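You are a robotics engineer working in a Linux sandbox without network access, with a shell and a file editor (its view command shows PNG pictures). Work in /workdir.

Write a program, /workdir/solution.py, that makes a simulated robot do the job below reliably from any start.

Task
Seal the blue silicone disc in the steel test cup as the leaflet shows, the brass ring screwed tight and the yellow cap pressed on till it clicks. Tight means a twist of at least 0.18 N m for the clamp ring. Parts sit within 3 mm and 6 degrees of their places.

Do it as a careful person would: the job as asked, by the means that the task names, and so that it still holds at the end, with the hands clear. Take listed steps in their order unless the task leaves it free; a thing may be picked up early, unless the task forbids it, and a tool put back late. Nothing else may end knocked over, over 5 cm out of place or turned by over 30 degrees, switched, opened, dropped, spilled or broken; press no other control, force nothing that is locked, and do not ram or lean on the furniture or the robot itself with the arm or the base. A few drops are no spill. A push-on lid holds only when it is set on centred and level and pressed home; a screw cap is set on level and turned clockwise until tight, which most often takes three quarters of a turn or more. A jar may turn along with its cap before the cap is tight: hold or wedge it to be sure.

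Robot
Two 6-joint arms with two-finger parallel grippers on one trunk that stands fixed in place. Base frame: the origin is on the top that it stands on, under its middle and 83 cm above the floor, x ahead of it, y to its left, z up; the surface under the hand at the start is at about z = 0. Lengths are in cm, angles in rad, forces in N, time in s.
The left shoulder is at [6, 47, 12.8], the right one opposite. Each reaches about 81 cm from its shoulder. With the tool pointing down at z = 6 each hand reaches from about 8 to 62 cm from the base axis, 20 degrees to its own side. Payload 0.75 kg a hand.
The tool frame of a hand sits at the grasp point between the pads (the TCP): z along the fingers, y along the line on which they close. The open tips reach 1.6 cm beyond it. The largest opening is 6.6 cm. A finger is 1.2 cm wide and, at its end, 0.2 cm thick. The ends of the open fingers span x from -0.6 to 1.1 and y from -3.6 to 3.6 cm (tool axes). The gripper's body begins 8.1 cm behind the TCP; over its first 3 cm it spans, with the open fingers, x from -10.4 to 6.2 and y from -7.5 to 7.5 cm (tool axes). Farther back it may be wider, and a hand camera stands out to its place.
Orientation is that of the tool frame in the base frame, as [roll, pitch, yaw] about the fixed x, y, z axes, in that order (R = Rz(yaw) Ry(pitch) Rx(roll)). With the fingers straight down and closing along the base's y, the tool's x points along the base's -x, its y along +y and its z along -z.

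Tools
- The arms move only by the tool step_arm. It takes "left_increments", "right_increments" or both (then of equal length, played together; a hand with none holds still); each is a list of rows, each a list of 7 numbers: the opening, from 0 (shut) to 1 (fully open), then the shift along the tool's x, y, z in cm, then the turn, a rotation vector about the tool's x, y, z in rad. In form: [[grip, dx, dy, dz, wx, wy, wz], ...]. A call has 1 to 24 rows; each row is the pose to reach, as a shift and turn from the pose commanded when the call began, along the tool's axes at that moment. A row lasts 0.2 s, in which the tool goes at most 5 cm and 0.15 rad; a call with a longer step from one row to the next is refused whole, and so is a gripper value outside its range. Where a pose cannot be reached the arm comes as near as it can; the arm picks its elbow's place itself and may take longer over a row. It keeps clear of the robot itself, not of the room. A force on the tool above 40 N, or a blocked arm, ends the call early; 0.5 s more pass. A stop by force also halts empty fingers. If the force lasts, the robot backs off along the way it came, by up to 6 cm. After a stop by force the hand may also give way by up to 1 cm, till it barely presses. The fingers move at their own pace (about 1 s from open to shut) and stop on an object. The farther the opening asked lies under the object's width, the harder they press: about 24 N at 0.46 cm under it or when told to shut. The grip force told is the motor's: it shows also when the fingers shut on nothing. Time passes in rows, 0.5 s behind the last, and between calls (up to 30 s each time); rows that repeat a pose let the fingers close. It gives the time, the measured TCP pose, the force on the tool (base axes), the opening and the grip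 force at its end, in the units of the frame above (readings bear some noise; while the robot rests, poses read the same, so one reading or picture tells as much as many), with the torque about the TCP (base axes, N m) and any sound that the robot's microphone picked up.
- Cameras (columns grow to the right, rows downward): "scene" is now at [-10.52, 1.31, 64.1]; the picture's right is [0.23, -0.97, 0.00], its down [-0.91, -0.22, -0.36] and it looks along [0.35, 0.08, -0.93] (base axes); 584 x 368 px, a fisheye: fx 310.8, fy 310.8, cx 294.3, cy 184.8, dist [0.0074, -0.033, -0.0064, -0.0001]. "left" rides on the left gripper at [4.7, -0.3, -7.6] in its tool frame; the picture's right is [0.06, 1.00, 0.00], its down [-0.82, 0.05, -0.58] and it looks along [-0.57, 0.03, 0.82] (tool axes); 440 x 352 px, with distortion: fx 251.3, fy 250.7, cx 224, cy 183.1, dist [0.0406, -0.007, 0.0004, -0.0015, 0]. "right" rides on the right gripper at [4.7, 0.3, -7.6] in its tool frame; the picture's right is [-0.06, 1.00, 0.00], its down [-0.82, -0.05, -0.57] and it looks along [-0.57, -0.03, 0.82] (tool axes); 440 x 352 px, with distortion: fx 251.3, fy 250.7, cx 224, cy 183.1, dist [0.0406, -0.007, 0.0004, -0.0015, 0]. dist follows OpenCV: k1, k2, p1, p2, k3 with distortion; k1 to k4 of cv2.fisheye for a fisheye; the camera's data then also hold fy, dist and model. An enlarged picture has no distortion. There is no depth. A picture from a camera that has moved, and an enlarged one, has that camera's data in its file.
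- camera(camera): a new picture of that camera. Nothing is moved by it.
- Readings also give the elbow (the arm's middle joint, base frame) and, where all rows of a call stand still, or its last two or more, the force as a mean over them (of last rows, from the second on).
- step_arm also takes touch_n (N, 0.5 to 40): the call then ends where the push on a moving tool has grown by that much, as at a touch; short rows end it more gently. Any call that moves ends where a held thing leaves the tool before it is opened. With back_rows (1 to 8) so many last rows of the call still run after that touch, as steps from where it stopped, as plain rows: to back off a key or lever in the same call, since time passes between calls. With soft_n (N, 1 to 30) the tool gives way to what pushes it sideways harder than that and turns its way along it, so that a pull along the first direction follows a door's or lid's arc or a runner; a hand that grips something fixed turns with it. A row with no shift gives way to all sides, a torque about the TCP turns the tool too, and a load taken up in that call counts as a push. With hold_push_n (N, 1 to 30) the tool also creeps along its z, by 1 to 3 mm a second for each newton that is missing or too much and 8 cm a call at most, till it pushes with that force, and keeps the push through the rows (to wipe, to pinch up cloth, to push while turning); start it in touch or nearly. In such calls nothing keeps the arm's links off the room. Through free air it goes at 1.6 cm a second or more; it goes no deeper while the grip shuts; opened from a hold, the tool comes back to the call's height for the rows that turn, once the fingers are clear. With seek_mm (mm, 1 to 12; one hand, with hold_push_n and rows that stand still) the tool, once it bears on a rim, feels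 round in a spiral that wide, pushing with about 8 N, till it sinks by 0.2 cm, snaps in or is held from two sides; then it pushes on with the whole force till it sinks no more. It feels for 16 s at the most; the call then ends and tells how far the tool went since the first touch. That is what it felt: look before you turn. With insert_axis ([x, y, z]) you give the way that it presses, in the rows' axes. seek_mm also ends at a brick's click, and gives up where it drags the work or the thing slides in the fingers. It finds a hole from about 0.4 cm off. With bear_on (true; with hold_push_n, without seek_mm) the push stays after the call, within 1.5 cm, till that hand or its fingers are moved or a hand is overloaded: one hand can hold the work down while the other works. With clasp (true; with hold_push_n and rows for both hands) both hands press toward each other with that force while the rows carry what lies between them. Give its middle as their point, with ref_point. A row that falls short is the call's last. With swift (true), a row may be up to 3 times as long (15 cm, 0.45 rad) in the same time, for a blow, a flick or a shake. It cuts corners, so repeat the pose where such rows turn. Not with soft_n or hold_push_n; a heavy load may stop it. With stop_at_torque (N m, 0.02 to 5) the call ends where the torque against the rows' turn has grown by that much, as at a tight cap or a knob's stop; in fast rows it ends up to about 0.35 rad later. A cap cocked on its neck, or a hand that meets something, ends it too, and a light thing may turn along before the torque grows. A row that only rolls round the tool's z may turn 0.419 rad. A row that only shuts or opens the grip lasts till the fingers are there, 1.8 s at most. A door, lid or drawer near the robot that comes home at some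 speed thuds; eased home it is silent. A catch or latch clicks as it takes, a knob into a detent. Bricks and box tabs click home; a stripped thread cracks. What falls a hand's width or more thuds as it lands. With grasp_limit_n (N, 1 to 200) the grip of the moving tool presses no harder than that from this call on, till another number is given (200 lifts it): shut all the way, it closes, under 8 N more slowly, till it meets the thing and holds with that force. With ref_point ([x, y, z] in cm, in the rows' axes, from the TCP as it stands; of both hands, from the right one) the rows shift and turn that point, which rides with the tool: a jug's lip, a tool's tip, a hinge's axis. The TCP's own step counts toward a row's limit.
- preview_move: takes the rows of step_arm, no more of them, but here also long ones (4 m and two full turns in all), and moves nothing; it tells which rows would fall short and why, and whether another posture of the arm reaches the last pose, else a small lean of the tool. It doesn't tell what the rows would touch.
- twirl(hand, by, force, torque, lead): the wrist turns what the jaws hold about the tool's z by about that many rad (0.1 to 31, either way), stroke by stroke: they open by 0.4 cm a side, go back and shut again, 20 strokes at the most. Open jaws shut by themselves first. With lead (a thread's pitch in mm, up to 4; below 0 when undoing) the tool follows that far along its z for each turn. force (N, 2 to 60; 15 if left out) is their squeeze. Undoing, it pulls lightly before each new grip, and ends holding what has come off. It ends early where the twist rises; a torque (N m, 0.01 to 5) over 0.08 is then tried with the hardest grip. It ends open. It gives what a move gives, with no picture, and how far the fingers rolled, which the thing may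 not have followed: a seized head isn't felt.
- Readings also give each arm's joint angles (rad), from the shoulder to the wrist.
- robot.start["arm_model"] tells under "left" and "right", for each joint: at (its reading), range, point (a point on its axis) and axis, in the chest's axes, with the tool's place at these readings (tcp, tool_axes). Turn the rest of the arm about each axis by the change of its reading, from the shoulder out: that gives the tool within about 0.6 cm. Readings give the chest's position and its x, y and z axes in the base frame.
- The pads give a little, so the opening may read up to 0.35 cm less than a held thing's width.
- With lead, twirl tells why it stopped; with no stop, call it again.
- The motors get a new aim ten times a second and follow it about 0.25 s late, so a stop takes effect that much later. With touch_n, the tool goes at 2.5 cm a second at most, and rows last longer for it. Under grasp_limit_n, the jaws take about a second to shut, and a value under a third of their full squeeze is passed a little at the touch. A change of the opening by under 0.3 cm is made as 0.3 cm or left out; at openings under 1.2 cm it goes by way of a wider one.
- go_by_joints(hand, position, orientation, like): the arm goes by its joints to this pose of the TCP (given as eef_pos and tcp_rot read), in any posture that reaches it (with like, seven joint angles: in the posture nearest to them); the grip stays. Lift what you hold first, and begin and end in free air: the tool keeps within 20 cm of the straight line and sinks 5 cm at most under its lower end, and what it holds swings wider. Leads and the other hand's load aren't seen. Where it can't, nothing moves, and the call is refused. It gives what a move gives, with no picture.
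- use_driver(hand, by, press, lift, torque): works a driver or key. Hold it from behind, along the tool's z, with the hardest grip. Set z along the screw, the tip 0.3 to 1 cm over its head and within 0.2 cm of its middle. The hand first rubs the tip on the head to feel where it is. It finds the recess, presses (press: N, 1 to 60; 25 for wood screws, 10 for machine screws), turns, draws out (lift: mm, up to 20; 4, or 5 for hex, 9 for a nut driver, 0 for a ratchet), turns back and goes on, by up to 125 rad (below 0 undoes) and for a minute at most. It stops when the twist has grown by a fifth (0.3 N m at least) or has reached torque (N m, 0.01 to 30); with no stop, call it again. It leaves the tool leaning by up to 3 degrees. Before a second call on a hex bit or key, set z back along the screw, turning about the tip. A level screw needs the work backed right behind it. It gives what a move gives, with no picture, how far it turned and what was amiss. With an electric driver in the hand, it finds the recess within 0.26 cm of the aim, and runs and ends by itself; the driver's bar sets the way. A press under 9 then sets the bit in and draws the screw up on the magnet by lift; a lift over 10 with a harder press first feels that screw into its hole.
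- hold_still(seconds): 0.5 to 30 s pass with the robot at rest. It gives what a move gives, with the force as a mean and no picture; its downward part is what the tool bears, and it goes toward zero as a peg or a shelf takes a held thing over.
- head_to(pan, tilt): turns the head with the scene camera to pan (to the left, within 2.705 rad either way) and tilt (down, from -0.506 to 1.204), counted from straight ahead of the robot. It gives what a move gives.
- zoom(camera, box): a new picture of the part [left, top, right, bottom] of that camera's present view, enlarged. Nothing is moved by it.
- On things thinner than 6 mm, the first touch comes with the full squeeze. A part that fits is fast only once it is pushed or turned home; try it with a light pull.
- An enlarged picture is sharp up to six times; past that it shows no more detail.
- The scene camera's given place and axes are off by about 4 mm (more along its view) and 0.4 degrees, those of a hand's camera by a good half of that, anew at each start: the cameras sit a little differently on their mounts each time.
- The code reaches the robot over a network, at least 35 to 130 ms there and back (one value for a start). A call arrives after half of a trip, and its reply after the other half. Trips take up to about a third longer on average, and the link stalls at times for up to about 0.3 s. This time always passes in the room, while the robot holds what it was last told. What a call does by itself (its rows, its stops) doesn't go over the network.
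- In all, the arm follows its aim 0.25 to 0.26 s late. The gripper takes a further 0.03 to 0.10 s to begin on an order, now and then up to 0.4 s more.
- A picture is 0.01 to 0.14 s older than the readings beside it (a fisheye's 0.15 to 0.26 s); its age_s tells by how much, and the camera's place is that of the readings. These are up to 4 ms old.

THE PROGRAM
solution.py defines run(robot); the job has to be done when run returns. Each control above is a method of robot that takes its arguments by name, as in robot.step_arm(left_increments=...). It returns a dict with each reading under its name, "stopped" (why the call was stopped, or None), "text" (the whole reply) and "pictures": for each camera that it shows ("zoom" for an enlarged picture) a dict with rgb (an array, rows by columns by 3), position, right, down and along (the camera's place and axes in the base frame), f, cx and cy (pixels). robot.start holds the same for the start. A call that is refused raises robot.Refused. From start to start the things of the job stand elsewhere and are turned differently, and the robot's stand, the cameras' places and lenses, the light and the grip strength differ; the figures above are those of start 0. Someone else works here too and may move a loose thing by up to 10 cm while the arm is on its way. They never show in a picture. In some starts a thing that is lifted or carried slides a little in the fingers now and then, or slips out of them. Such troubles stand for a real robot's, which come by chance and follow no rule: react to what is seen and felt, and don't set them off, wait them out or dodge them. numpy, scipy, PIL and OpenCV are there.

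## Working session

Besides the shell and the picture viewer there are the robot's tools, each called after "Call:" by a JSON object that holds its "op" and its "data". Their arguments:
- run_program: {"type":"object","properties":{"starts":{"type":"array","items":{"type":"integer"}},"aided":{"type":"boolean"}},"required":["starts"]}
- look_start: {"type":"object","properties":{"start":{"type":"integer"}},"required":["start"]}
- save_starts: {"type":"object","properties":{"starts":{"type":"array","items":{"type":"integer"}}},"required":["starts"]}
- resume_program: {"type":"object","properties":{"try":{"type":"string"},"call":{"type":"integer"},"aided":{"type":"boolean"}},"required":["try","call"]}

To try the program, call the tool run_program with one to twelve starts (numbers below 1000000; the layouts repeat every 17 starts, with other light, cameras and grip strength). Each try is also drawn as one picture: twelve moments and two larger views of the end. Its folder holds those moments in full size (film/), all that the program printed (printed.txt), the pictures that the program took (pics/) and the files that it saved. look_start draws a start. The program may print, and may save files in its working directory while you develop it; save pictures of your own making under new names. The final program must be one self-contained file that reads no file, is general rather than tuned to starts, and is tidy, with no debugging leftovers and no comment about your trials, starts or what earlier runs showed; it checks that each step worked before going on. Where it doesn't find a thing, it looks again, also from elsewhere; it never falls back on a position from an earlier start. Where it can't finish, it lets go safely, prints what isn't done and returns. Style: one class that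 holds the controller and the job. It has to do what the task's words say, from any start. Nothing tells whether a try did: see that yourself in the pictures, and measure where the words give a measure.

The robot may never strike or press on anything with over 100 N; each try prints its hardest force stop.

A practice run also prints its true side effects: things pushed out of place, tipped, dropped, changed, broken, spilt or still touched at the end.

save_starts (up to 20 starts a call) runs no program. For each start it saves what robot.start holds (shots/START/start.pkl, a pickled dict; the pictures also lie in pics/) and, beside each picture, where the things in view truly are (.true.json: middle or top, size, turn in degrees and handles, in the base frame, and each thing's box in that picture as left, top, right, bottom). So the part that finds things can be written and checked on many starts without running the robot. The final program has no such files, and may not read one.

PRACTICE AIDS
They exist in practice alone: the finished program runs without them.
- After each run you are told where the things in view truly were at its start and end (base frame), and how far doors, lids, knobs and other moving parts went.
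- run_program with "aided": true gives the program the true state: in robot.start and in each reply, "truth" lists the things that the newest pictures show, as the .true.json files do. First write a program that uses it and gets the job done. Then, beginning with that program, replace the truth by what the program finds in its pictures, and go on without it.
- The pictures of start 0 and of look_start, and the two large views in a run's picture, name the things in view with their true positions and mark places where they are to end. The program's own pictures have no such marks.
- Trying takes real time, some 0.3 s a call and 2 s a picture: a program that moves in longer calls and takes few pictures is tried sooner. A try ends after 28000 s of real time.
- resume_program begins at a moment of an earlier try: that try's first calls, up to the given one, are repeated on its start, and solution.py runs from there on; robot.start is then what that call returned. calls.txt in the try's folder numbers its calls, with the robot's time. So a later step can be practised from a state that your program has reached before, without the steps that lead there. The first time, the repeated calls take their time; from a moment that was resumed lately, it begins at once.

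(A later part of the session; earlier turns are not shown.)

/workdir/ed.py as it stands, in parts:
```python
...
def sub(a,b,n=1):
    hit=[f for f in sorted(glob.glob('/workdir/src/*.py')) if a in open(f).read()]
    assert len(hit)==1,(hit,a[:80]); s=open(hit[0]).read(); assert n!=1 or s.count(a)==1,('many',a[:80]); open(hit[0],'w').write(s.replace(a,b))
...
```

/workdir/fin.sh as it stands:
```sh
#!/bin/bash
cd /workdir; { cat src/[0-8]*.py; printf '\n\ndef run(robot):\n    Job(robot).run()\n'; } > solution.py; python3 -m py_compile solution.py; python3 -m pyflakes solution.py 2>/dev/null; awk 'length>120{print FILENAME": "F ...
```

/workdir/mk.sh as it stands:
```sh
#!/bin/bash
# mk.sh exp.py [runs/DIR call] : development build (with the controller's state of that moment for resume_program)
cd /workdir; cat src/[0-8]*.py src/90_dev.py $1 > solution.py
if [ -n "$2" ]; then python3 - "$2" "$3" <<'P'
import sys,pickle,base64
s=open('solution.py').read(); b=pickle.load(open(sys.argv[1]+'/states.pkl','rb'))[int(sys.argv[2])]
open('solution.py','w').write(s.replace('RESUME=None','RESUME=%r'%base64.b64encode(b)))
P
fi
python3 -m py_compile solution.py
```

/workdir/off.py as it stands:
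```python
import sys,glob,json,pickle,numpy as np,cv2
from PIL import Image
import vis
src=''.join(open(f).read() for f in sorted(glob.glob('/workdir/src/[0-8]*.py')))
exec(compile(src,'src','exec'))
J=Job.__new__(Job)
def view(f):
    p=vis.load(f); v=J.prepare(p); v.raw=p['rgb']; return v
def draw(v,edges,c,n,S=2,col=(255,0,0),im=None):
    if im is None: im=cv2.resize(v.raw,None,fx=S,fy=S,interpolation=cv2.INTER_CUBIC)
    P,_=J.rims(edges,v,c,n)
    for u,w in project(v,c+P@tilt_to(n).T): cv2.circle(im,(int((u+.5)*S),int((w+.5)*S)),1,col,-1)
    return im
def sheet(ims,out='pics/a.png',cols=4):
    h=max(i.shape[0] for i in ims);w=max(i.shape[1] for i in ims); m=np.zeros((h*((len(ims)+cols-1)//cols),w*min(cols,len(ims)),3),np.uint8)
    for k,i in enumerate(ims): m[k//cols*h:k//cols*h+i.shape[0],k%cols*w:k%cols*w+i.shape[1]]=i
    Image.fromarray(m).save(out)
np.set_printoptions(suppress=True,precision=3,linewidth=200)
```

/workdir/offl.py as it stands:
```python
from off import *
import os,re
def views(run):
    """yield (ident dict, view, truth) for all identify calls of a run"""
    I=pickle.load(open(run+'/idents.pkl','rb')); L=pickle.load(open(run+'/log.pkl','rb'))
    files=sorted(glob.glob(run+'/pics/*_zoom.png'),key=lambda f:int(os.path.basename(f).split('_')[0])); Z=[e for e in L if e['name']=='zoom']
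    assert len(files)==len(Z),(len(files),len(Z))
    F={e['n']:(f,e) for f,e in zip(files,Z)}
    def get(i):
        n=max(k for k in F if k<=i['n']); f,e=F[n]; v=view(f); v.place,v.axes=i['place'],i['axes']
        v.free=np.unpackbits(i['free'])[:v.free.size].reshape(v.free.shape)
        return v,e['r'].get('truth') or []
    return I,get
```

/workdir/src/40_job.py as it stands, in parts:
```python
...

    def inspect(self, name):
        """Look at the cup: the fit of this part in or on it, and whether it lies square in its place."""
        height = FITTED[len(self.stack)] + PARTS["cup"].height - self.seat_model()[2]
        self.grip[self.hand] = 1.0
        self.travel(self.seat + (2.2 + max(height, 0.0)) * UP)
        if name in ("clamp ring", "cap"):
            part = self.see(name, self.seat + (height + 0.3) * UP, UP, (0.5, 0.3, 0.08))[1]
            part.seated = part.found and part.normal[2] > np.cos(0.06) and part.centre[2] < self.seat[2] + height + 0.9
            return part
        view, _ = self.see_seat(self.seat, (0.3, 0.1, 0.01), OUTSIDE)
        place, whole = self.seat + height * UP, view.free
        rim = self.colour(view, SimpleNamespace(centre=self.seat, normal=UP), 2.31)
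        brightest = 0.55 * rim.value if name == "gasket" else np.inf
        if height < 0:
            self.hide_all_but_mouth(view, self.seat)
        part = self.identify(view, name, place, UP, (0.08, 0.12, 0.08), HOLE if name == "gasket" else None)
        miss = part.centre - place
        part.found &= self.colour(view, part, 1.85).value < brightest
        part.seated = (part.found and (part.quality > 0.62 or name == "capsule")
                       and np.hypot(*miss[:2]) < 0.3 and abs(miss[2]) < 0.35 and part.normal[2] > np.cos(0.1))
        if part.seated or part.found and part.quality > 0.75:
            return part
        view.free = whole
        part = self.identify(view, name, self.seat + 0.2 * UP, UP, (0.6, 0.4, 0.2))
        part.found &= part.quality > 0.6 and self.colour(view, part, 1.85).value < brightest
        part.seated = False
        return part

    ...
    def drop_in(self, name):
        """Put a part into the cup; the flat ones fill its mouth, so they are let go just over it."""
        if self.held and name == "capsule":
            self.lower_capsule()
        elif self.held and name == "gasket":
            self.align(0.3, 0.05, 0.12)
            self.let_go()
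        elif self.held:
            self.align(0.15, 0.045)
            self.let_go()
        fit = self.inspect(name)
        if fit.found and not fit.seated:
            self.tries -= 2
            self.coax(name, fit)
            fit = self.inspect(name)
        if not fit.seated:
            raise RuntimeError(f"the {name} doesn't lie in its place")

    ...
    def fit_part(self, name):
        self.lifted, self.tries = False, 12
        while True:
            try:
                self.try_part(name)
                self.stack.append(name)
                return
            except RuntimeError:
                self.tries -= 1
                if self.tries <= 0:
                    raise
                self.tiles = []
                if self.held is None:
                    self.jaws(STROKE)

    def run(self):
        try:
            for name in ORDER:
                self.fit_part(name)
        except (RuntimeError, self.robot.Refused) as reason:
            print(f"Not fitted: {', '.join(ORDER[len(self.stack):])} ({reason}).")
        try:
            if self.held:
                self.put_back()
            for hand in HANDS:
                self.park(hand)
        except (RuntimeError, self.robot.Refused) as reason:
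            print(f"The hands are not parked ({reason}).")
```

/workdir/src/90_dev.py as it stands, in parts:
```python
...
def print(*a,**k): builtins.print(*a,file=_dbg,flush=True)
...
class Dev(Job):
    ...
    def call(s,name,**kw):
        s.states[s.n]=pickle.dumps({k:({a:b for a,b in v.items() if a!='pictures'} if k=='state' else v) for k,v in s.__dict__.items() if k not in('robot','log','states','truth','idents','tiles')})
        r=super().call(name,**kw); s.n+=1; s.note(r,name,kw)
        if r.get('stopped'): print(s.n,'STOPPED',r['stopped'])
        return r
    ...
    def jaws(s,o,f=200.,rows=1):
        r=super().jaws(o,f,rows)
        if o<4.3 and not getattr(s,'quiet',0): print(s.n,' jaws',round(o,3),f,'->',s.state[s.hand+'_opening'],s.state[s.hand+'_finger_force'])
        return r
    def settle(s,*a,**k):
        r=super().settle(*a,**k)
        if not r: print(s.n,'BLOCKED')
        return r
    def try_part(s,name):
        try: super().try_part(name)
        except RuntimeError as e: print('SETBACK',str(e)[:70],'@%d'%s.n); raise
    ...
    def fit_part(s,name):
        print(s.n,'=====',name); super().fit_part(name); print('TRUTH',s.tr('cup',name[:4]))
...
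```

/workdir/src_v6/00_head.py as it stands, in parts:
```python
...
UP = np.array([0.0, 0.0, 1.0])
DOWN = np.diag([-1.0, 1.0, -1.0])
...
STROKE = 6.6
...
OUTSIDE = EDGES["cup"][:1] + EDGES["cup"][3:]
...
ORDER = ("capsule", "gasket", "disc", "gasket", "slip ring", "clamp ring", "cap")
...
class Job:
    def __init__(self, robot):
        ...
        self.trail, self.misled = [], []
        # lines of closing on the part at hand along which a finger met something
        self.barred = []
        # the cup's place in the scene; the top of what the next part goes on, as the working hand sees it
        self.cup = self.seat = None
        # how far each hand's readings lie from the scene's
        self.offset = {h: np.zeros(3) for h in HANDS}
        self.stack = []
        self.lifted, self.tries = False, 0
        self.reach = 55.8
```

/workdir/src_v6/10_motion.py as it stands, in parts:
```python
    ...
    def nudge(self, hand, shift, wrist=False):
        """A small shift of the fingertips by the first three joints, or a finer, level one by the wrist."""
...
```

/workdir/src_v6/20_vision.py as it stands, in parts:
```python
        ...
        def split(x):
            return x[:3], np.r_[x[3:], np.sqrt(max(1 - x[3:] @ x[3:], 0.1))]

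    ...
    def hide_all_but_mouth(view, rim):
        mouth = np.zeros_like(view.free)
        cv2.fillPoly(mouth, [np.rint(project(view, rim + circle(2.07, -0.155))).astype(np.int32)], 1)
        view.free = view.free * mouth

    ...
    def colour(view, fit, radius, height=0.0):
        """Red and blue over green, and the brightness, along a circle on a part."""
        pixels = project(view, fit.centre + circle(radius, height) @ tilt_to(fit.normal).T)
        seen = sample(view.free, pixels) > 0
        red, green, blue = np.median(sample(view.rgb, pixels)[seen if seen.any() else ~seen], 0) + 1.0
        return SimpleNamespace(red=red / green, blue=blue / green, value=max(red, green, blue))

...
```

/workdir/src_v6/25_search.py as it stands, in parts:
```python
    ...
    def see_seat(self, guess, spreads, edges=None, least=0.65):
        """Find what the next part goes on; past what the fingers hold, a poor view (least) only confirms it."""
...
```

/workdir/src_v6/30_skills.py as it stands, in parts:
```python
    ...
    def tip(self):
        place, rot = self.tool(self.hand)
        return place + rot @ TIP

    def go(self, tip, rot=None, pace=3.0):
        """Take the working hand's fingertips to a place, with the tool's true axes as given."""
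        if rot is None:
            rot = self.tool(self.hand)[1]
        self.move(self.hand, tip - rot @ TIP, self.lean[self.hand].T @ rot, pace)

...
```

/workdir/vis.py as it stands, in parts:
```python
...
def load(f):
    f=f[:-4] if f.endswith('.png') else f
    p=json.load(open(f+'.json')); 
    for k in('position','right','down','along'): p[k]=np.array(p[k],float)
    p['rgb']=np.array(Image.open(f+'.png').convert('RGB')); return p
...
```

```bash
cd /workdir && cat col.py | head -30; ls runs/069_start97 | grep -v '^v' ; ls runs/069_start97/pics | head -8; cat cuppics.py; cat x6.py | head -60
```

```text
from offl import *
import collections
rows=[]
for r in sys.argv[1:]:
  for d in sorted(glob.glob(f'runs/{r}_start*')):
    I,get=views(d)
    for i in I:
        f=i['fit']
        if i['name'] in('gasket','slip ring','disc','cap','clamp ring','capsule') and f.quality>0.4 and f.seen>.3:
            try: v,T=get(i)
            except ValueError: print('skip',d,i['n']); continue
            T=[t for t in T if t['name'].endswith(i['name'])]
            dist=min([np.linalg.norm((np.array(t['centre'])-f.centre)*[1,1,.7]) for t in T],default=9)
            c=[J.colour(v,f,r_,h) for r_,h in((1.85,0),(.7,0),(2.6,0),(2.4,-.8),(1.42,-.08))]
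            rows.append(dict(run=d[5:],n=i['n'],name=i['name'],q=f.quality,found=f.found,dist=dist,z=f.centre[2],c=c,hole=i['edges'] is not None,sp=i['spreads']))
pickle.dump(rows,open('col.pkl','wb'))
calls.txt
dbg.txt
film
film.png
idents.pkl
log.pkl
pics
printed.txt
solution.py
states.pkl
000_left.json
000_left.png
000_right.json
000_right.png
000_scene.json
000_scene.png
005_scene.json
005_scene.png
"""cuppics.py RUNDIR: hand pictures taken near the cup (by camera place), as a montage list"""
import sys,glob,json,numpy as np
d=sys.argv[1]; x,y=float(sys.argv[2]),float(sys.argv[3]); out=[]
for f in sorted(glob.glob(f'runs/{d}/pics/*_zoom.json')):
    j=json.load(open(f)); p=np.array(j['position']); a=np.array(j['along'])
    if p[2]<25:
        t=p+a*(4.4-p[2])/a[2]
        if np.hypot(t[0]-x,t[1]-y)<4: out.append(f[:-4]+'png')
print(' '.join(out))
PLAN=[([0.8,1.25],[0,0,0.08],15),([2.5],[0,0.08],25)]
def main(j):
    rng=np.random.default_rng()
    j.find_seat(); spot=j.free_spot(np.array([5.,-30,4.4])); D=np.r_[spot[:2],.2]
    def T(n):
        A=[t for t in j.state.get('truth') or [] if n in t['name']]
        if not A: return None
        t=min(A,key=lambda t:np.hypot(*(np.array(t['centre'])[:2]-D[:2]))); return np.r_[t['centre'],t['tilt']]
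    j.fetch('disc'); j.travel(D+j.offset[j.hand]+0.3*UP,j.upright()); j.let_go()
    for _ in range(6):
        try: j.fetch('gasket'); break
        except RuntimeError: j.tiles=[]; j.held=None; j.jaws(STROKE)
    rot=DOWN
    j.travel(D+j.offset[j.hand]+1.0*UP,rot); j.call('camera',camera=j.hand)
    j.go(j.tip()+(T('disc')-T('gasket'))[:3]+0.7*UP,rot,pace=.7); j.let_go()
    fit=j.see('gasket',j.tip()-0.2*UP,UP,(.4,.3,.02))[1]
    g=T('gasket'); off=fit.centre-g[:3]
    j.go(j.tip()+.5*UP,rot); j.jaws(1.5); j.quiet=1; j.log=j.log[-1:]; out=[]; deep=.25
    j.call=lambda n,**k: Job.call(j,n,**k)
    for hs,ts,n in PLAN:
      for k in range(n):
        g=T('gasket'); D=T('disc')[:3]; arm=rot@[0,1.85*(-1)**k,0]; goal=g[:3]+off+arm
        j.go(goal+.3*UP,rot,pace=1.5); j.settle(goal+.3*UP,.2,.3,tries=2); j.go(goal-deep*UP,rot,pace=.6)
        j.jaws(0.0,8.0,rows=3); fz=j.state[j.hand+'_force'][2]
        h=rng.choice(hs); tilt=rng.choice(ts); a=rng.uniform(0,6.3); R=turn(tilt*np.array([np.cos(a),np.sin(a),0]))
        d0,g=T('disc'),T('gasket')
        if d0 is None or g is None or np.hypot(*(d0-g)[:2])>5: builtins.print('GRIP EVENT',d0,g); break
        try:
            j.go(j.tip()+h*UP+R@arm-arm,R@rot,pace=1.5); d0,g=T('disc'),T('gasket')
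            if g[2]>.6 and np.hypot(*(d0-g)[:2])>.15: j.nudge(j.hand,np.r_[(d0-g)[:2],0],wrist=np.hypot(*(d0-g)[:2])<.4)
        except (RuntimeError,TypeError): pass
        d0,g0=T('disc'),T('gasket')
        j.jaws(1.5,rows=2); d1,g1=T('disc'),T('gasket')
        if d0 is None or g0 is None: builtins.print('LIFT EVENT',d0,g0); break
        valid=g0[2]>.6 and d0[2]<.2
        ok=d1 is not None and g1 is not None and abs(d1[2]-.1)<.05 and abs(g1[2]-.3)<.05 and np.hypot(*(d1-d0)[:2])<.4 and np.hypot(*(g1-g0)[:2])<.8
        print('DROP',round(g0[2]-.3,1),g0[3],np.hypot(*(d0-g0)[:2]).round(1),valid,ok,d1,g1,fz)
        out.append(valid)
        deep=float(np.clip(deep+(.05 if g0[2]<.6 else -.03 if fz>6 else 0),0.05,.6))
        if not ok:
            if valid: builtins.print('EVENT',len(out),d0,g0,d1,g1)
            if d1 is None or g1 is None or d1[2]>.2 or g1[2]>.5 or np.hypot(*(d1-g1)[:2])>4: break
      else: continue
      break
    builtins.print('drops',len(out),'valid',sum(out))
```

```bash
cd /workdir && cat offl.py; cat > lev.py <<'P'
from offl import *
import re
np.set_printoptions(suppress=True,precision=2,linewidth=200)
rows=[]
for r in sys.argv[1:]:
  for d in sorted(glob.glob(f'runs/{r}_start*')):
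    try: I,get=views(d)
    except Exception as e: continue
    for i in I:
        if i['name']=='cup' and i['edges'] is not None and len(i['edges'])==3 and i['fit'].quality>.45:
            try: v,T=get(i)
            except ValueError: continue
            f=i['fit']; cup=[t for t in T if 'cup' in t['name']]
            if not cup: continue
            st=pickle.loads(pickle.load(open(d+'/states.pkl','rb'))[i['n']-1])
            ins=sorted((t['centre'][2],t['name'].split()[-1]) for t in T if np.hypot(*(np.array(t['centre'])-cup[0]['centre'])[:2])<.3 and t is not cup[0] and t['centre'][2]<4.35)
            top=ins[-1] if ins else None
            s=SimpleNamespace(centre=f.centre,normal=UP)
            rim=J.colour(v,s,2.31).value
            J.hide_all_but_mouth(v,f.centre)
            mid=J.colour(v,s,0.7,-0.7); band=J.colour(v,s,1.85,-0.8)
            rows.append((top,mid.red,mid.blue,mid.value,band.red,band.blue,band.value/rim,d,i['n']))
pickle.dump(rows,open('lev.pkl','wb'))
import collections
G=collections.defaultdict(list)
for r in rows: G[r[0]].append(r[1:7])
for k,v in sorted(G.items(),key=str):
    v=np.array(v); print(k,len(v),'\n  min',v.min(0),'\n  max',v.max(0))
P
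python3 lev.py 053 058 059 069 074
```

```text
from off import *
import os,re
def views(run):
    """yield (ident dict, view, truth) for all identify calls of a run"""
    I=pickle.load(open(run+'/idents.pkl','rb')); L=pickle.load(open(run+'/log.pkl','rb'))
    files=sorted(glob.glob(run+'/pics/*_zoom.png'),key=lambda f:int(os.path.basename(f).split('_')[0])); Z=[e for e in L if e['name']=='zoom']
    assert len(files)==len(Z),(len(files),len(Z))
    F={e['n']:(f,e) for f,e in zip(files,Z)}
    def get(i):
        n=max(k for k in F if k<=i['n']); f,e=F[n]; v=view(f); v.place,v.axes=i['place'],i['axes']
        v.free=np.unpackbits(i['free'])[:v.free.size].reshape(v.free.shape)
        return v,e['r'].get('truth') or []
    return I,get
(2.0, 'capsule') 61 
  min [  0.67   0.86 111.68   0.71   0.89   0.64] 
  max [  1.12   1.28 191.4    1.12   1.16   0.87]
(3.4, 'gasket') 82 
  min [ 0.7   0.87 88.98  0.64  0.9   0.19] 
  max [  1.12   1.25 193.81   1.16   1.24   1.04]
(3.5, 'capsule') 12 
  min [  1.5    0.55 148.59   1.11   0.9    0.73] 
  max [  1.59   0.64 182.9    1.2    0.95   0.86]
(3.6, 'disc') 69 
  min [  0.63   1.19 123.26   0.64   1.18   0.76] 
  max [  0.74   1.39 201.26   0.76   1.41   1.1 ]
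(3.8, 'gasket') 61 
  min [  0.64   1.18 114.24   0.96   0.92   0.28] 
  max [  0.74   1.39 199.9    1.14   1.12   0.37]
(4.0, 'gasket') 4 
  min [  0.63   1.31 136.98   0.95   0.97   0.4 ] 
  max [  0.66   1.33 199.     0.98   1.11   1.17]
(4.1, 'gasket') 19 
  min [  0.64   1.24 131.54   0.91   0.95   0.32] 
  max [  0.68   1.33 173.01   1.01   1.11   1.25]
(4.2, 'ring') 48 
  min [  0.63   1.21 101.42   0.95   0.9    1.18] 
  max [  0.78   1.39 197.64   1.17   1.03   1.54]
(4.3, 'gasket') 1 
  min [  0.68   1.27 143.     0.87   1.06   0.34] 
  max [  0.68   1.27 143.     0.87   1.06   0.34]
```

```bash
cd /workdir && python3 - <<'P'
import pickle,numpy as np
R=pickle.load(open('lev.pkl','rb'))
for r in R:
    if r[0] and r[0][0] in(2.0,3.4) and (r[1]<.9 or (r[0][0]==3.4 and r[6]>.5)): print(r[0],np.round(r[1:7],2),r[7:])
for k in (2.0,3.4):
    v=np.array([r[1:7] for r in R if r[0] and r[0][0]==k and r[1]>.8]); print(k,len(v),v.min(0).round(2),v.max(0).round(2))
P
```

```text
(3.4, 'gasket') [  0.7    1.25 157.35   0.95   1.16   1.04] ('runs/058_start81', 292)
(3.4, 'gasket') [ 0.92  1.01 88.98  0.66  1.24  0.58] ('runs/058_start81', 402)
(3.4, 'gasket') [  0.9    1.02 105.13   0.64   1.21   0.59] ('runs/058_start81', 450)
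(3.4, 'gasket') [  0.92   1.02 105.71   0.65   1.18   0.6 ] ('runs/058_start81', 452)
(2.0, 'capsule') [  0.67   1.28 126.09   0.71   1.16   0.87] ('runs/059_start85', 159)
2.0 60 [  0.96   0.86 111.68   0.95   0.89   0.64] [  1.12   1.02 191.4    1.12   1.06   0.81]
3.4 81 [ 0.9   0.87 88.98  0.64  0.9   0.19] [  1.12   1.02 193.81   1.16   1.24   0.6 ]
```

```bash
cd /workdir && cat ed.py && python3 - <<'P'
from ed import *
sub('''        rim = self.colour(view, SimpleNamespace(centre=self.seat, normal=UP), 2.31)
        brightest = 0.55 * rim.value if name == "gasket" else np.inf
        if height < 0:
            self.hide_all_but_mouth(view, self.seat)
''','''        dark = 0.55 * self.colour(view, SimpleNamespace(centre=self.seat, normal=UP), 2.31).value
        brightest = dark if name == "gasket" else np.inf
        if height < 0:
            self.hide_all_but_mouth(view, self.seat)
            self.check_layers(view, dark)
''')
sub('''    def inspect(self, name):
        """Look at the cup''','''    def check_layers(self, view, dark):
        """A falling part can knock those under it out of the cup; then their steps are to be done again."""
        cup = SimpleNamespace(centre=self.seat, normal=UP)
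        disc = self.colour(view, cup, 0.7, -0.7).red < 0.87
        gasket = self.colour(view, cup, 1.85, -0.8).value < dark
        layers = 1 + 2 * int(disc) + int(gasket)
        if layers < len(self.stack):
            del self.stack[layers:]
            raise RuntimeError(f"the {ORDER[layers]} has come out of the cup")

    def inspect(self, name):
        """Look at the cup''')
sub('''            self.tries -= 2
            self.coax''','''            self.tries[len(self.stack)] -= 2
            self.coax''')
sub('''        self.lifted, self.tries = False, 0
''','''        self.lifted, self.tries = False, [12] * len(ORDER)
''')
sub('''        self.lifted, self.tries = False, 12
        while True:
            try:
                self.try_part(name)
                self.stack.append(name)
                return
            except RuntimeError:
                self.tries -= 1
                if self.tries <= 0:
                    raise
                self.tiles = []
                if self.held is None:
                    self.jaws(STROKE)
''','''        """One try at the next step; a setback ends the job only when that step's tries are used up."""
        try:
            self.try_part(name)
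            self.stack.append(name)
            self.lifted = False
        except RuntimeError:
            self.tries[len(self.stack)] -= 1
            if self.tries[len(self.stack)] <= 0:
                raise
            self.tiles = []
            if self.held is None:
                self.jaws(STROKE)
''')
sub('''            for name in ORDER:
                self.fit_part(name)
''','''            while len(self.stack) < len(ORDER):
                self.fit_part(ORDER[len(self.stack)])
''')
P
./fin.sh; grep -n "=====\|TRUTH" runs/069_start97/dbg.txt runs/069_start98/dbg.txt| cut -c1-170 | grep -A1 "slip ring$"
```

```text
import glob
def sub(a,b,n=1):
    hit=[f for f in sorted(glob.glob('/workdir/src/*.py')) if a in open(f).read()]
    assert len(hit)==1,(hit,a[:80]); s=open(hit[0]).read(); assert n!=1 or s.count(a)==1,('many',a[:80]); open(hit[0],'w').write(s.replace(a,b))
def method(name,text):
    """replace a whole method of Job"""
    import re
    for f in sorted(glob.glob('/workdir/src/[0-8]*.py')):
        s=open(f).read(); m=re.search(r'(    @staticmethod\n)?    def %s\(.*?(?=\n    (def |@|# ---)|\Z)'%name,s,re.S)
        if m:
            t=text.strip('\n')+'\n' if text else ''
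            s=s[:m.start()]+t+s[m.end()+(0 if text else 1):]
            if m.end()==len(m.string) and not f.endswith('40_job.py'): s=s.rstrip('\n')+'\n\n'
            open(f,'w').write(s); return
    raise KeyError(name)
1235 solution.py
runs/069_start97/dbg.txt:144:318 ===== slip ring
runs/069_start97/dbg.txt:197:TRUTH [('test cup', [26.6, -2.8, 2.2], -9.0, 0), ('slip ring', [26.7, -2.8, 4.2], -114.0, 0)]
--
runs/069_start98/dbg.txt:118:260 ===== slip ring
runs/069_start98/dbg.txt:141:TRUTH [('test cup', [20.8, 0.0, 2.2], 59.0, 0), ('slip ring', [20.8, 0.0, 4.2], -96.0, 0)]
```

```bash
cd /workdir && cat > x7.py <<'P'
def main(j):
    def T(): return [(t['name'].split()[-1][:4],t['centre'],t['tilt']) for t in j.state.get('truth') or [] if any(k in t['name'] for k in('gasket','disc'))]
    j.quiet=1; j.see_seat(j.seat,(.3,.1,.01),OUTSIDE); h=j.hand
    for limit,opening in [(1,3.2),(2,3.2),(4,3.2),(8,3.2),(200,2.6),(200,2.7),(200,2.8),(200,2.9)]:
        j.jaws(2.0,rows=2); j.go(j.seat+.2*UP,DOWN,pace=1); j.settle(j.seat+.2*UP,.06,.2)
        j.go(j.seat-.68*UP,DOWN,pace=.4); a=j.tip()-j.seat
        j.jaws(opening,limit,rows=6); s=j.state
        builtins.print(limit,opening,a,'->',s[h+'_opening'],s[h+'_finger_force'],s[h+'_force'][2],T())
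        try: j.go(j.tip()+.5*UP,pace=.3)
        except RuntimeError as e: builtins.print(e)
        s=j.state; builtins.print('   up',j.tip()-j.seat,s[h+'_opening'],s[h+'_finger_force'],T())
P
./mk.sh x7.py runs/069_start98 260
```

```text
(no output)
```

Call:
{"op": "resume_program", "data": {"try": "069_start98", "call": 260, "aided": true}}

```text
start 98: the program ran to its end; ended at 454 s after 64 calls; force stops 0; side effects: vc seal0 is still touched; picture: runs/078_start98/film.png
truly, at the start (base frame, cm): test cup middle [20.8, 0.0, 2.2], turned 59.0 degrees; desiccant capsule middle [31.0, 20.4, 1.8], turned -94.0 degrees; flat gasket middle [23.5, 21.0, 1.7], turned -94.0 degrees; silicone disc middle [23.0, 13.0, 1.7], turned -94.0 degrees; flat gasket middle [30.4, 12.4, 1.7], turned -94.0 degrees; slip ring middle [23.5, -14.0, 2.0], turned -95.0 degrees; clamp ring middle [28.9, -32.0, 1.2], turned -61.0 degrees; dust cap middle [9.1, -29.7, 0.6], turned -138.0 degrees; parts board middle [26.1, -18.3, 0.9], turned -95.0 degrees; parts board middle [26.2, 16.7, 0.9], turned -94.0 degrees; table sign middle [54.0, 28.0, 5.5], turned -174.0 degrees; sealed button tin middle [23.5, -42.5, 1.7], turned -97.0 degrees; sealed pad case middle [32.2, -42.5, 1.6], turned -86.0 degrees; parts board middle [27.0, -42.5, 0.4], turned -90.0 degrees
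truly, at the end (base frame, cm): test cup middle [20.9, 0.1, 2.2], turned 63.0 degrees; desiccant capsule middle [20.9, 0.2, 2.0], turned -106.0 degrees; flat gasket middle [20.8, 0.2, 4.2], turned 111.0 degrees; silicone disc middle [20.9, 0.2, 3.6], turned -83.0 degrees; flat gasket middle [20.8, 0.2, 3.4], turned -82.0 degrees; slip ring middle [23.5, -14.0, 2.0], turned -95.0 degrees; clamp ring middle [28.9, -32.0, 1.2], turned -61.0 degrees; dust cap middle [9.1, -29.7, 0.6], turned -138.0 degrees; parts board middle [26.2, 16.7, 0.9], turned -94.0 degrees; parts board middle [26.1, -18.3, 0.9], turned -95.0 degrees; sealed button tin middle [23.5, -42.5, 1.7], turned -97.0 degrees; parts board middle [27.0, -42.5, 0.4], turned -90.0 degrees; sealed pad case middle [32.2, -42.5, 1.6], turned -86.0 degrees; sixth island drawer middle [8.2, -16.0, -17.1], slid to 0.0 (shut 0.0, open 36.0); table sign middle [54.0, 28.0, 5.5], turned -174.0 degrees
truly, parts that move: sixth island drawer slides from 0 (shut) to 360 (open) mm: 0 at the start, 0 to 0 on the way, 0 at the end
1 3.2 [ 0.02 -0.01 -0.71] -> 2.58 0.1 -0.2 [('gask', [20.8, 0.0, 3.8], 180), ('disc', [20.8, 0.1, 3.6], 0), ('gask', [20.8, 0.1, 3.4], 0)]
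   up [ 0.05 -0.12 -0.34] 2.58 0.2 [('gask', [20.9, -0.1, 4.1], 180), ('disc', [20.9, 0.0, 3.6], 0), ('gask', [20.8, 0.0, 3.4], 0)]
2 3.2 [-0.09  0.06 -0.67] -> 2.58 0.1 -0.7 [('gask', [20.8, 0.0, 3.8], 180), ('disc', [20.7, 0.1, 3.6], 0), ('gask', [20.7, 0.1, 3.4], 0)]
   up [-0.01  0.02 -0.05] 2.58 0.1 [('gask', [20.8, 0.1, 4.4], 180), ('disc', [20.8, 0.1, 3.6], 0), ('gask', [20.7, 0.1, 3.4], 0)]
4 3.2 [ 0.08 -0.23 -0.68] -> 2.58 0.0 0.7 [('gask', [20.9, -0.2, 3.8], 180), ('disc', [20.9, -0.1, 3.6], 0), ('gask', [20.8, -0.1, 3.4], 0)]
   up [ 0.05 -0.16 -0.37] 2.58 0.1 [('gask', [20.9, -0.1, 4.1], 180), ('disc', [20.9, -0.1, 3.6], 0), ('gask', [20.8, -0.1, 3.4], 0)]
8 3.2 [-0.01 -0.06 -0.57] -> 3.21 0.1 0.7 [('gask', [20.8, 0.1, 3.8], 180), ('disc', [20.8, 0.1, 3.6], 0), ('gask', [20.8, 0.0, 3.4], 0)]
   up [-0.11  0.23  0.12] 3.21 0.0 [('gask', [20.8, 0.1, 3.8], 180), ('disc', [20.8, 0.1, 3.6], 0), ('gask', [20.8, 0.1, 3.4], 0)]
200 2.6 [ 0.01 -0.06 -0.62] -> 2.55 0.1 -0.7 [('gask', [20.8, 0.0, 3.8], 180), ('disc', [20.8, 0.1, 3.6], 0), ('gask', [20.8, 0.1, 3.4], 0)]
   up [ 0.04 -0.01 -0.22] 2.6 0.1 [('gask', [20.8, 0.1, 3.8], 180), ('disc', [20.8, 0.1, 3.6], 0), ('gask', [20.8, 0.1, 3.4], 0)]
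200 2.7 [ 0.06  0.05 -0.59] -> 2.58 0.1 -0.5 [('gask', [20.9, 0.0, 3.8], 180), ('disc', [20.8, 0.0, 3.6], 0), ('gask', [20.8, 0.0, 3.4], 0)]
   up [ 0.08 -0.19 -0.05] 2.72 0.1 [('gask', [20.8, 0.0, 3.8], 180), ('disc', [20.8, 0.0, 3.6], 0), ('gask', [20.8, 0.0, 3.4], 0)]
200 2.8 [ 0.02 -0.04 -0.68] -> 2.58 0.1 -0.7 [('gask', [20.8, 0.0, 3.8], 180), ('disc', [20.8, 0.0, 3.6], 0), ('gask', [20.8, 0.0, 3.4], 0)]
   up [ 0.04 -0.1  -0.28] 2.58 0.1 [('gask', [20.9, 0.0, 4.2], 180), ('disc', [20.8, 0.0, 3.6], 0), ('gask', [20.8, 0.0, 3.4], 0)]
200 2.9 [ 0.04  0.04 -0.69] -> 2.59 0.1 0.4 [('gask', [20.9, 0.1, 3.8], 180), ('disc', [20.8, 0.1, 3.6], 0), ('gask', [20.8, 0.1, 3.4], 0)]
   up [ 0.    0.13 -0.26] 2.59 0.0 [('gask', [20.8, 0.2, 4.2], 180), ('disc', [20.9, 0.2, 3.6], 0), ('gask', [20.8, 0.2, 3.4], 0)]
```

```bash
cd /workdir && grep TRUTH runs/069_start98/dbg.txt | sed -n 4p | cut -c1-250; grep -h TRUTH runs/0{53,58,59,69,74}_*/dbg.txt | grep -oE "\('(flat gasket|silicone disc)', \[[^]]*\], [-0-9.]+, [0-9]+\)" | awk -F, '{print $1,$NF}' | sort | uniq -c | sort -k1nr | head; cat > x8.py <<'P'
HS=[.25,.55,1.0]; OFFS=[0,.1,.2]; N=150
def bench(j):
    rng=np.random.default_rng(); h=j.hand
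    j.call('camera',camera=h)
    def T():
        A=j.state.get('truth') or []; f=lambda n:sorted((np.r_[t['centre'],min(t['tilt'],180-t['tilt']),t['tilt']>90] for t in A if n in t['name']),key=lambda v:v[2])
        return f('cup'),f('gasket'),f('disc')
    j.quiet=1; j.see_seat(j.seat,(.3,.1,.01),OUTSIDE); j.log=j.log[-1:]; j.states={}
    j.call=lambda n,**k: Job.call(j,n,**k)
    j.jaws(2.0,rows=1); off=j.seat-T()[0][0][:3]-2.2*UP; j.go(j.seat+.2*UP,DOWN,pace=1); n=0; deep=.72
    for k in range(N):
        c,g0,d0=T(); seat=c[0][:3]+2.2*UP+off
        j.go(seat-deep*UP,DOWN,pace=.8); j.jaws(3.0,200,rows=2); j.jaws(3.0,200,rows=1)
        ht=rng.choice(HS); o=rng.choice(OFFS); a=rng.uniform(0,6.3); o2=o*np.array([np.cos(a),np.sin(a),0])
        if j.state[h+'_opening']>2.8: j.jaws(2.0); deep=min(deep+.03,.9); j.go(seat,DOWN,pace=1); continue
        j.go(j.tip()+(.7+ht)*UP,pace=.8)
        c,g0,d0=T()
        if len(g0)==2 and g0[1][2]>4.4:
            m=np.r_[(c[0]-g0[1])[:2],0]+o2
            if np.hypot(*m[:2])>.06: j.nudge(h,m,wrist=True)
        c,g0,d0=T(); j.jaws(2.0,rows=2); c,g1,d1=T()
        valid=len(g0)==2 and g0[1][2]>4.4
        ok=len(g1)==2 and len(d1)==1 and abs(g1[0][2]-3.4)<.05 and abs(d1[0][2]-3.6)<.05 and abs(g1[1][2]-3.8)<.05 and max(np.hypot(*(v-c[0])[:2]) for v in g1+d1)<.3
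        flip=ok and len(g0)==2 and (g1[1][4]!=g0[1][4] or d1[0][4]!=d0[0][4])
        n+=valid
        if valid: print('DROP',round(g0[1][2]-4.5,1),np.hypot(*(g0[1]-c[0])[:2]).round(2),g0[1][3],int(ok),int(flip))
        if not ok:
            builtins.print('EVENT',k,n,valid,c[0][:2],g0[-1],'->',g1,d1)
            if len(g1)==2 and len(d1)==1 and abs(g1[0][2]-3.4)<.05 and abs(d1[0][2]-3.6)<.05 and np.hypot(*(g1[1]-c[0])[:2])<.6:
                j.go(seat+.3*UP,DOWN,pace=.8); j.go(seat-.3*UP,DOWN,pace=.8); j.jaws(3.0,rows=2); j.jaws(2.0,rows=2)
                c,g1,d1=T()
                if abs(g1[1][2]-3.8)<.05: continue
            break
    builtins.print('cycles',k+1,'valid',n)
def main(j):
    while len(j.stack)<4: j.fit_part(ORDER[len(j.stack)])
    bench(j)
P
./mk.sh x8.py runs/069_start98 260
```

```text
TRUTH [('test cup', [20.8, 0.0, 2.2], 59.0, 0), ('flat gasket', [20.8, 0.0, 3.8], 100.0, 180), ('flat gasket', [20.8, 0.1, 3.4], -94.0, 0)]
    188 ('flat gasket'  0)
     49 ('silicone disc'  0)
      3 ('flat gasket'  180)
      1 ('flat gasket'  12)
      1 ('flat gasket'  13)
      1 ('flat gasket'  16)
      1 ('flat gasket'  19)
      1 ('flat gasket'  7)
      1 ('silicone disc'  140)
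```

Call:
{"op": "resume_program", "data": {"try": "069_start98", "call": 260, "aided": true}}

```text
start 98: the program ran to its end; ended at 349 s after 9 calls; force stops 0; side effects: none; picture: runs/079_start98/film.png
truly, at the start (base frame, cm): test cup middle [20.8, 0.0, 2.2], turned 59.0 degrees; desiccant capsule middle [31.0, 20.4, 1.8], turned -94.0 degrees; flat gasket middle [23.5, 21.0, 1.7], turned -94.0 degrees; silicone disc middle [23.0, 13.0, 1.7], turned -94.0 degrees; flat gasket middle [30.4, 12.4, 1.7], turned -94.0 degrees; slip ring middle [23.5, -14.0, 2.0], turned -95.0 degrees; clamp ring middle [28.9, -32.0, 1.2], turned -61.0 degrees; dust cap middle [9.1, -29.7, 0.6], turned -138.0 degrees; parts board middle [26.1, -18.3, 0.9], turned -95.0 degrees; parts board middle [26.2, 16.7, 0.9], turned -94.0 degrees; table sign middle [54.0, 28.0, 5.5], turned -174.0 degrees; sealed button tin middle [23.5, -42.5, 1.7], turned -97.0 degrees; sealed pad case middle [32.2, -42.5, 1.6], turned -86.0 degrees; parts board middle [27.0, -42.5, 0.4], turned -90.0 degrees
truly, at the end (base frame, cm): test cup middle [20.8, -0.1, 2.2], turned 60.0 degrees; flat gasket middle [20.8, -0.3, 4.2], turned 102.0 degrees; silicone disc middle [20.8, -0.1, 3.6], turned -93.0 degrees; slip ring middle [23.5, -14.0, 2.0], turned -95.0 degrees; clamp ring middle [28.9, -32.0, 1.2], turned -61.0 degrees; dust cap middle [9.1, -29.7, 0.6], turned -138.0 degrees; parts board middle [26.2, 16.7, 0.9], turned -94.0 degrees; parts board middle [26.1, -18.3, 0.9], turned -95.0 degrees; sealed button tin middle [23.5, -42.5, 1.7], turned -97.0 degrees; parts board middle [27.0, -42.5, 0.4], turned -90.0 degrees; sealed pad case middle [32.2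, -42.5, 1.6], turned -86.0 degrees; sixth island drawer middle [8.2, -16.0, -17.1], slid to 0.0 (shut 0.0, open 36.0); table sign middle [54.0, 28.0, 5.5], turned -174.0 degrees
truly, parts that move: sixth island drawer slides from 0 (shut) to 360 (open) mm: 0 at the start, 0 to 0 on the way, 0 at the end
EVENT 0 0 False [20.8 -0.1] [20.8 -0.3  4.7  0.   1. ] -> [array([20.8, -0.3,  4.2, 10. ,  1. ])] [array([20.8, -0.1,  3.6,  0. ,  0. ])]
cycles 1 valid 0
```

```bash
cd /workdir && cat > x8.py <<'P'
HS=[.25,.55,1.0]; OFFS=[0,0,.07,.12]; N=150
def bench(j):
    rng=np.random.default_rng(); h=j.hand
    def T():
        A=j.state.get('truth') or []; f=lambda n:sorted((np.r_[t['centre'],min(t['tilt'],180-t['tilt']),t['tilt']>90] for t in A if n in t['name']),key=lambda v:v[2])
        return f('cup')[0],f('gasket'),f('disc')
    j.quiet=1; j.see_seat(j.seat,(.3,.1,.01),OUTSIDE); j.log=j.log[-1:]; j.states={}
    j.call=lambda n,**k: Job.call(j,n,**k)
    j.jaws(2.0,rows=1); off=j.seat-T()[0][:3]-2.2*UP; j.go(j.seat+.2*UP,DOWN,pace=1); n=lod=0; deep=.72
    for k in range(N):
        c,g0,d0=T(); seat=c[:3]+2.2*UP+off
        j.go(seat-deep*UP,DOWN,pace=.8); j.jaws(3.0,200,rows=3)
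        ht=rng.choice(HS); o=rng.choice(OFFS); a=rng.uniform(0,6.3); o2=o*np.array([np.cos(a),np.sin(a),0])
        if j.state[h+'_opening']>2.8: j.jaws(2.0); deep=min(deep+.03,.9); j.go(seat,DOWN,pace=1); continue
        j.go(j.tip()+(.7+ht)*UP,pace=.8)
        for _ in range(2):
            c,g0,d0=T(); m=np.r_[(c-g0[-1])[:2],0]+o2
            if g0[-1][2]<4.5 or np.hypot(*m[:2])<.08: break
            j.nudge(h,m,wrist=True)
        c0,g0,d0=T(); j.jaws(2.0,rows=2); c,g1,d1=T()
        valid=g0[-1][2]>4.45 and g0[-1][3]<4
        base=len(d1)==1 and abs(d1[0][2]-3.6)<.05 and d1[0][3]<2 and len(g1)==len(g0) and max(np.hypot(*(v-c)[:2]) for v in g1+d1)<.7
        ok=base and abs(g1[-1][2]-3.8)<.05
        flip=base and (g1[-1][4]!=g0[-1][4] or d1[0][4]!=d0[0][4])
        n+=valid; lod+=base and not ok
        print('DROP',int(valid),round(g0[-1][2]-4.5,1),np.hypot(*(g0[-1]-c0)[:2]).round(2),g0[-1][3],int(base),int(ok),int(flip))
        if not base or flip:
            builtins.print('EVENT',k,n,valid,c0[:2],g0[-1],'->',*g1,*d1)
            if not base: break
    builtins.print('cycles',k+1,'valid',n,'lodged',lod)
def main(j):
    while len(j.stack)<4: j.fit_part(ORDER[len(j.stack)])
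    bench(j)
P
./mk.sh x8.py runs/069_start98 260
```

```text
(no output)
```

Call:
{"op": "resume_program", "data": {"try": "069_start98", "call": 260, "aided": true}}

```text
start 98: the program crashed; ended at 1227 s after 439 calls; force stops 0; side effects: vc seal0 is still touched; vc cup is still touched; picture: runs/080_start98/film.png
truly, at the start (base frame, cm): test cup middle [20.8, 0.0, 2.2], turned 59.0 degrees; desiccant capsule middle [31.0, 20.4, 1.8], turned -94.0 degrees; flat gasket middle [23.5, 21.0, 1.7], turned -94.0 degrees; silicone disc middle [23.0, 13.0, 1.7], turned -94.0 degrees; flat gasket middle [30.4, 12.4, 1.7], turned -94.0 degrees; slip ring middle [23.5, -14.0, 2.0], turned -95.0 degrees; clamp ring middle [28.9, -32.0, 1.2], turned -61.0 degrees; dust cap middle [9.1, -29.7, 0.6], turned -138.0 degrees; parts board middle [26.1, -18.3, 0.9], turned -95.0 degrees; parts board middle [26.2, 16.7, 0.9], turned -94.0 degrees; table sign middle [54.0, 28.0, 5.5], turned -174.0 degrees; sealed button tin middle [23.5, -42.5, 1.7], turned -97.0 degrees; sealed pad case middle [32.2, -42.5, 1.6], turned -86.0 degrees; parts board middle [27.0, -42.5, 0.4], turned -90.0 degrees
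truly, at the end (base frame, cm): test cup middle [22.3, -11.1, 2.2], turned 100.0 degrees; flat gasket middle [22.4, -11.1, 3.8], turned 143.0 degrees; silicone disc middle [22.3, -11.1, 3.6], turned -58.0 degrees; slip ring middle [24.0, -18.1, 2.0], turned -83.0 degrees; clamp ring middle [29.1, -33.1, 1.2], turned -65.0 degrees; dust cap middle [9.1, -29.7, 0.6], turned -138.0 degrees; parts board middle [27.5, -21.9, 0.9], turned -83.0 degrees; sealed button tin middle [23.5, -42.5, 1.7], turned -97.0 degrees; parts board middle [27.0, -42.5, 0.4], turned -90.0 degrees; sealed pad case middle [32.2, -42.5, 1.6], turned -86.0 degrees; sixth island drawer middle [8.2, -16.0, -17.1], slid to 0.0 (shut 0.0, open 36.0); parts board middle [26.2, 16.7, 0.9], turned -94.0 degrees
truly, parts that move: sixth island drawer slides from 0 (shut) to 360 (open) mm: 0 at the start, 0 to 0 on the way, 0 at the end
Traceback (most recent call last):
  File "solution.py", line 1305, in run
    try: main(j)
         ~~~~^^^
  File "solution.py", line 1340, in main
    bench(j)
    ~~~~~^^^
  File "solution.py", line 1321, in bench
    if j.state[h+'_opening']>2.8: j.jaws(2.0); deep=min(deep+.03,.9); j.go(seat,DOWN,pace=1); continue
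                                                                      ~~~~^^^^^^^^^^^^^^^^^^
  File "solution.py", line 695, in go
    self.move(self.hand, tip - rot @ TIP, self.lean[self.hand].T @ rot, pace)
    ~~~~~~~~~^^^^^^^^^^^^^^^^^^^^^^^^^^^^^^^^^^^^^^^^^^^^^^^^^^^^^^^^^^^^^^^^
  File "solution.py", line 256, in move
    raise RuntimeError(f"the {hand} hand can't reach {np.round(place)}")
RuntimeError: the left hand can't reach [ 22. -11.   6.]
```

```bash
cd /workdir
grep -c DROP runs/080_start98/dbg.txt; grep DROP runs/080_start98/dbg.txt | awk '{print $2,$3,$4,$6,$7,$8}' | sort | uniq -c | head -50
```

```text
64
      1 0 -0.7 0.1 1 1 0
      1 0 0.3 0.1 1 1 0
      1 0 0.4 0.0 1 1 0
      1 0 0.7 0.1 1 0 0
      1 0 0.7 0.1 1 1 0
      1 0 1.1 0.1 1 0 0
      1 0 1.2 0.2 1 0 0
      1 1 0.0 0.1 1 1 0
      1 1 0.0 0.14 1 0 0
      1 1 0.0 0.14 1 1 0
      1 1 0.1 0.1 1 1 0
      1 1 0.1 0.14 1 1 0
      3 1 0.2 0.0 1 1 0
      1 1 0.2 0.1 1 0 0
      2 1 0.2 0.1 1 1 0
      2 1 0.2 0.14 1 0 0
      2 1 0.2 0.14 1 1 0
      1 1 0.3 0.0 1 0 0
      2 1 0.3 0.0 1 1 0
      3 1 0.3 0.1 1 1 0
      1 1 0.3 0.14 1 0 0
      1 1 0.3 0.22 1 0 0
      4 1 0.4 0.0 1 1 0
      2 1 0.4 0.1 1 1 0
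      2 1 0.4 0.14 1 1 0
      2 1 0.5 0.0 1 1 0
      2 1 0.5 0.1 1 0 0
      3 1 0.5 0.1 1 1 0
      1 1 0.5 0.14 1 0 0
      1 1 0.5 0.22 1 1 0
      1 1 0.6 0.1 1 1 0
      1 1 0.6 0.2 1 0 0
      1 1 0.6 0.22 1 0 0
      1 1 0.7 0.0 1 1 0
      1 1 0.7 0.14 1 0 0
      1 1 0.8 0.0 1 1 0
      1 1 0.8 0.1 1 1 0
      1 1 0.9 0.0 1 0 0
      2 1 0.9 0.0 1 1 0
      1 1 0.9 0.1 1 1 0
      1 1 0.9 0.14 1 0 0
      1 1 1.0 0.0 1 1 0
      1 1 1.0 0.1 1 1 0
      1 1 1.0 0.14 1 0 0
      1 1 1.1 0.1 1 1 0
      1 1 1.2 0.14 1 1 0
```

```bash
cd /workdir && python3 - <<'P'
s=open('x8.py').read()
s=s.replace("HS=[.25,.55,1.0]; OFFS=[0,0,.07,.12]; N=150","HS=[.55,1.2,2.2]; OFFS=[0,0,.05]; N=90")
s=s.replace("seat=c[:3]+2.2*UP+off\n","seat=c[:3]+2.2*UP+off; seat+=np.clip(.3*(j.seat-seat),-.25,.25)*[1,1,0]\n")
s=s.replace("    bench(j)\n","    try: bench(j)\n    except (RuntimeError,IndexError) as e: builtins.print('END',e)\n")
open('x8.py','w').write(s)
P
./mk.sh x8.py
```

```text
(no output)
```

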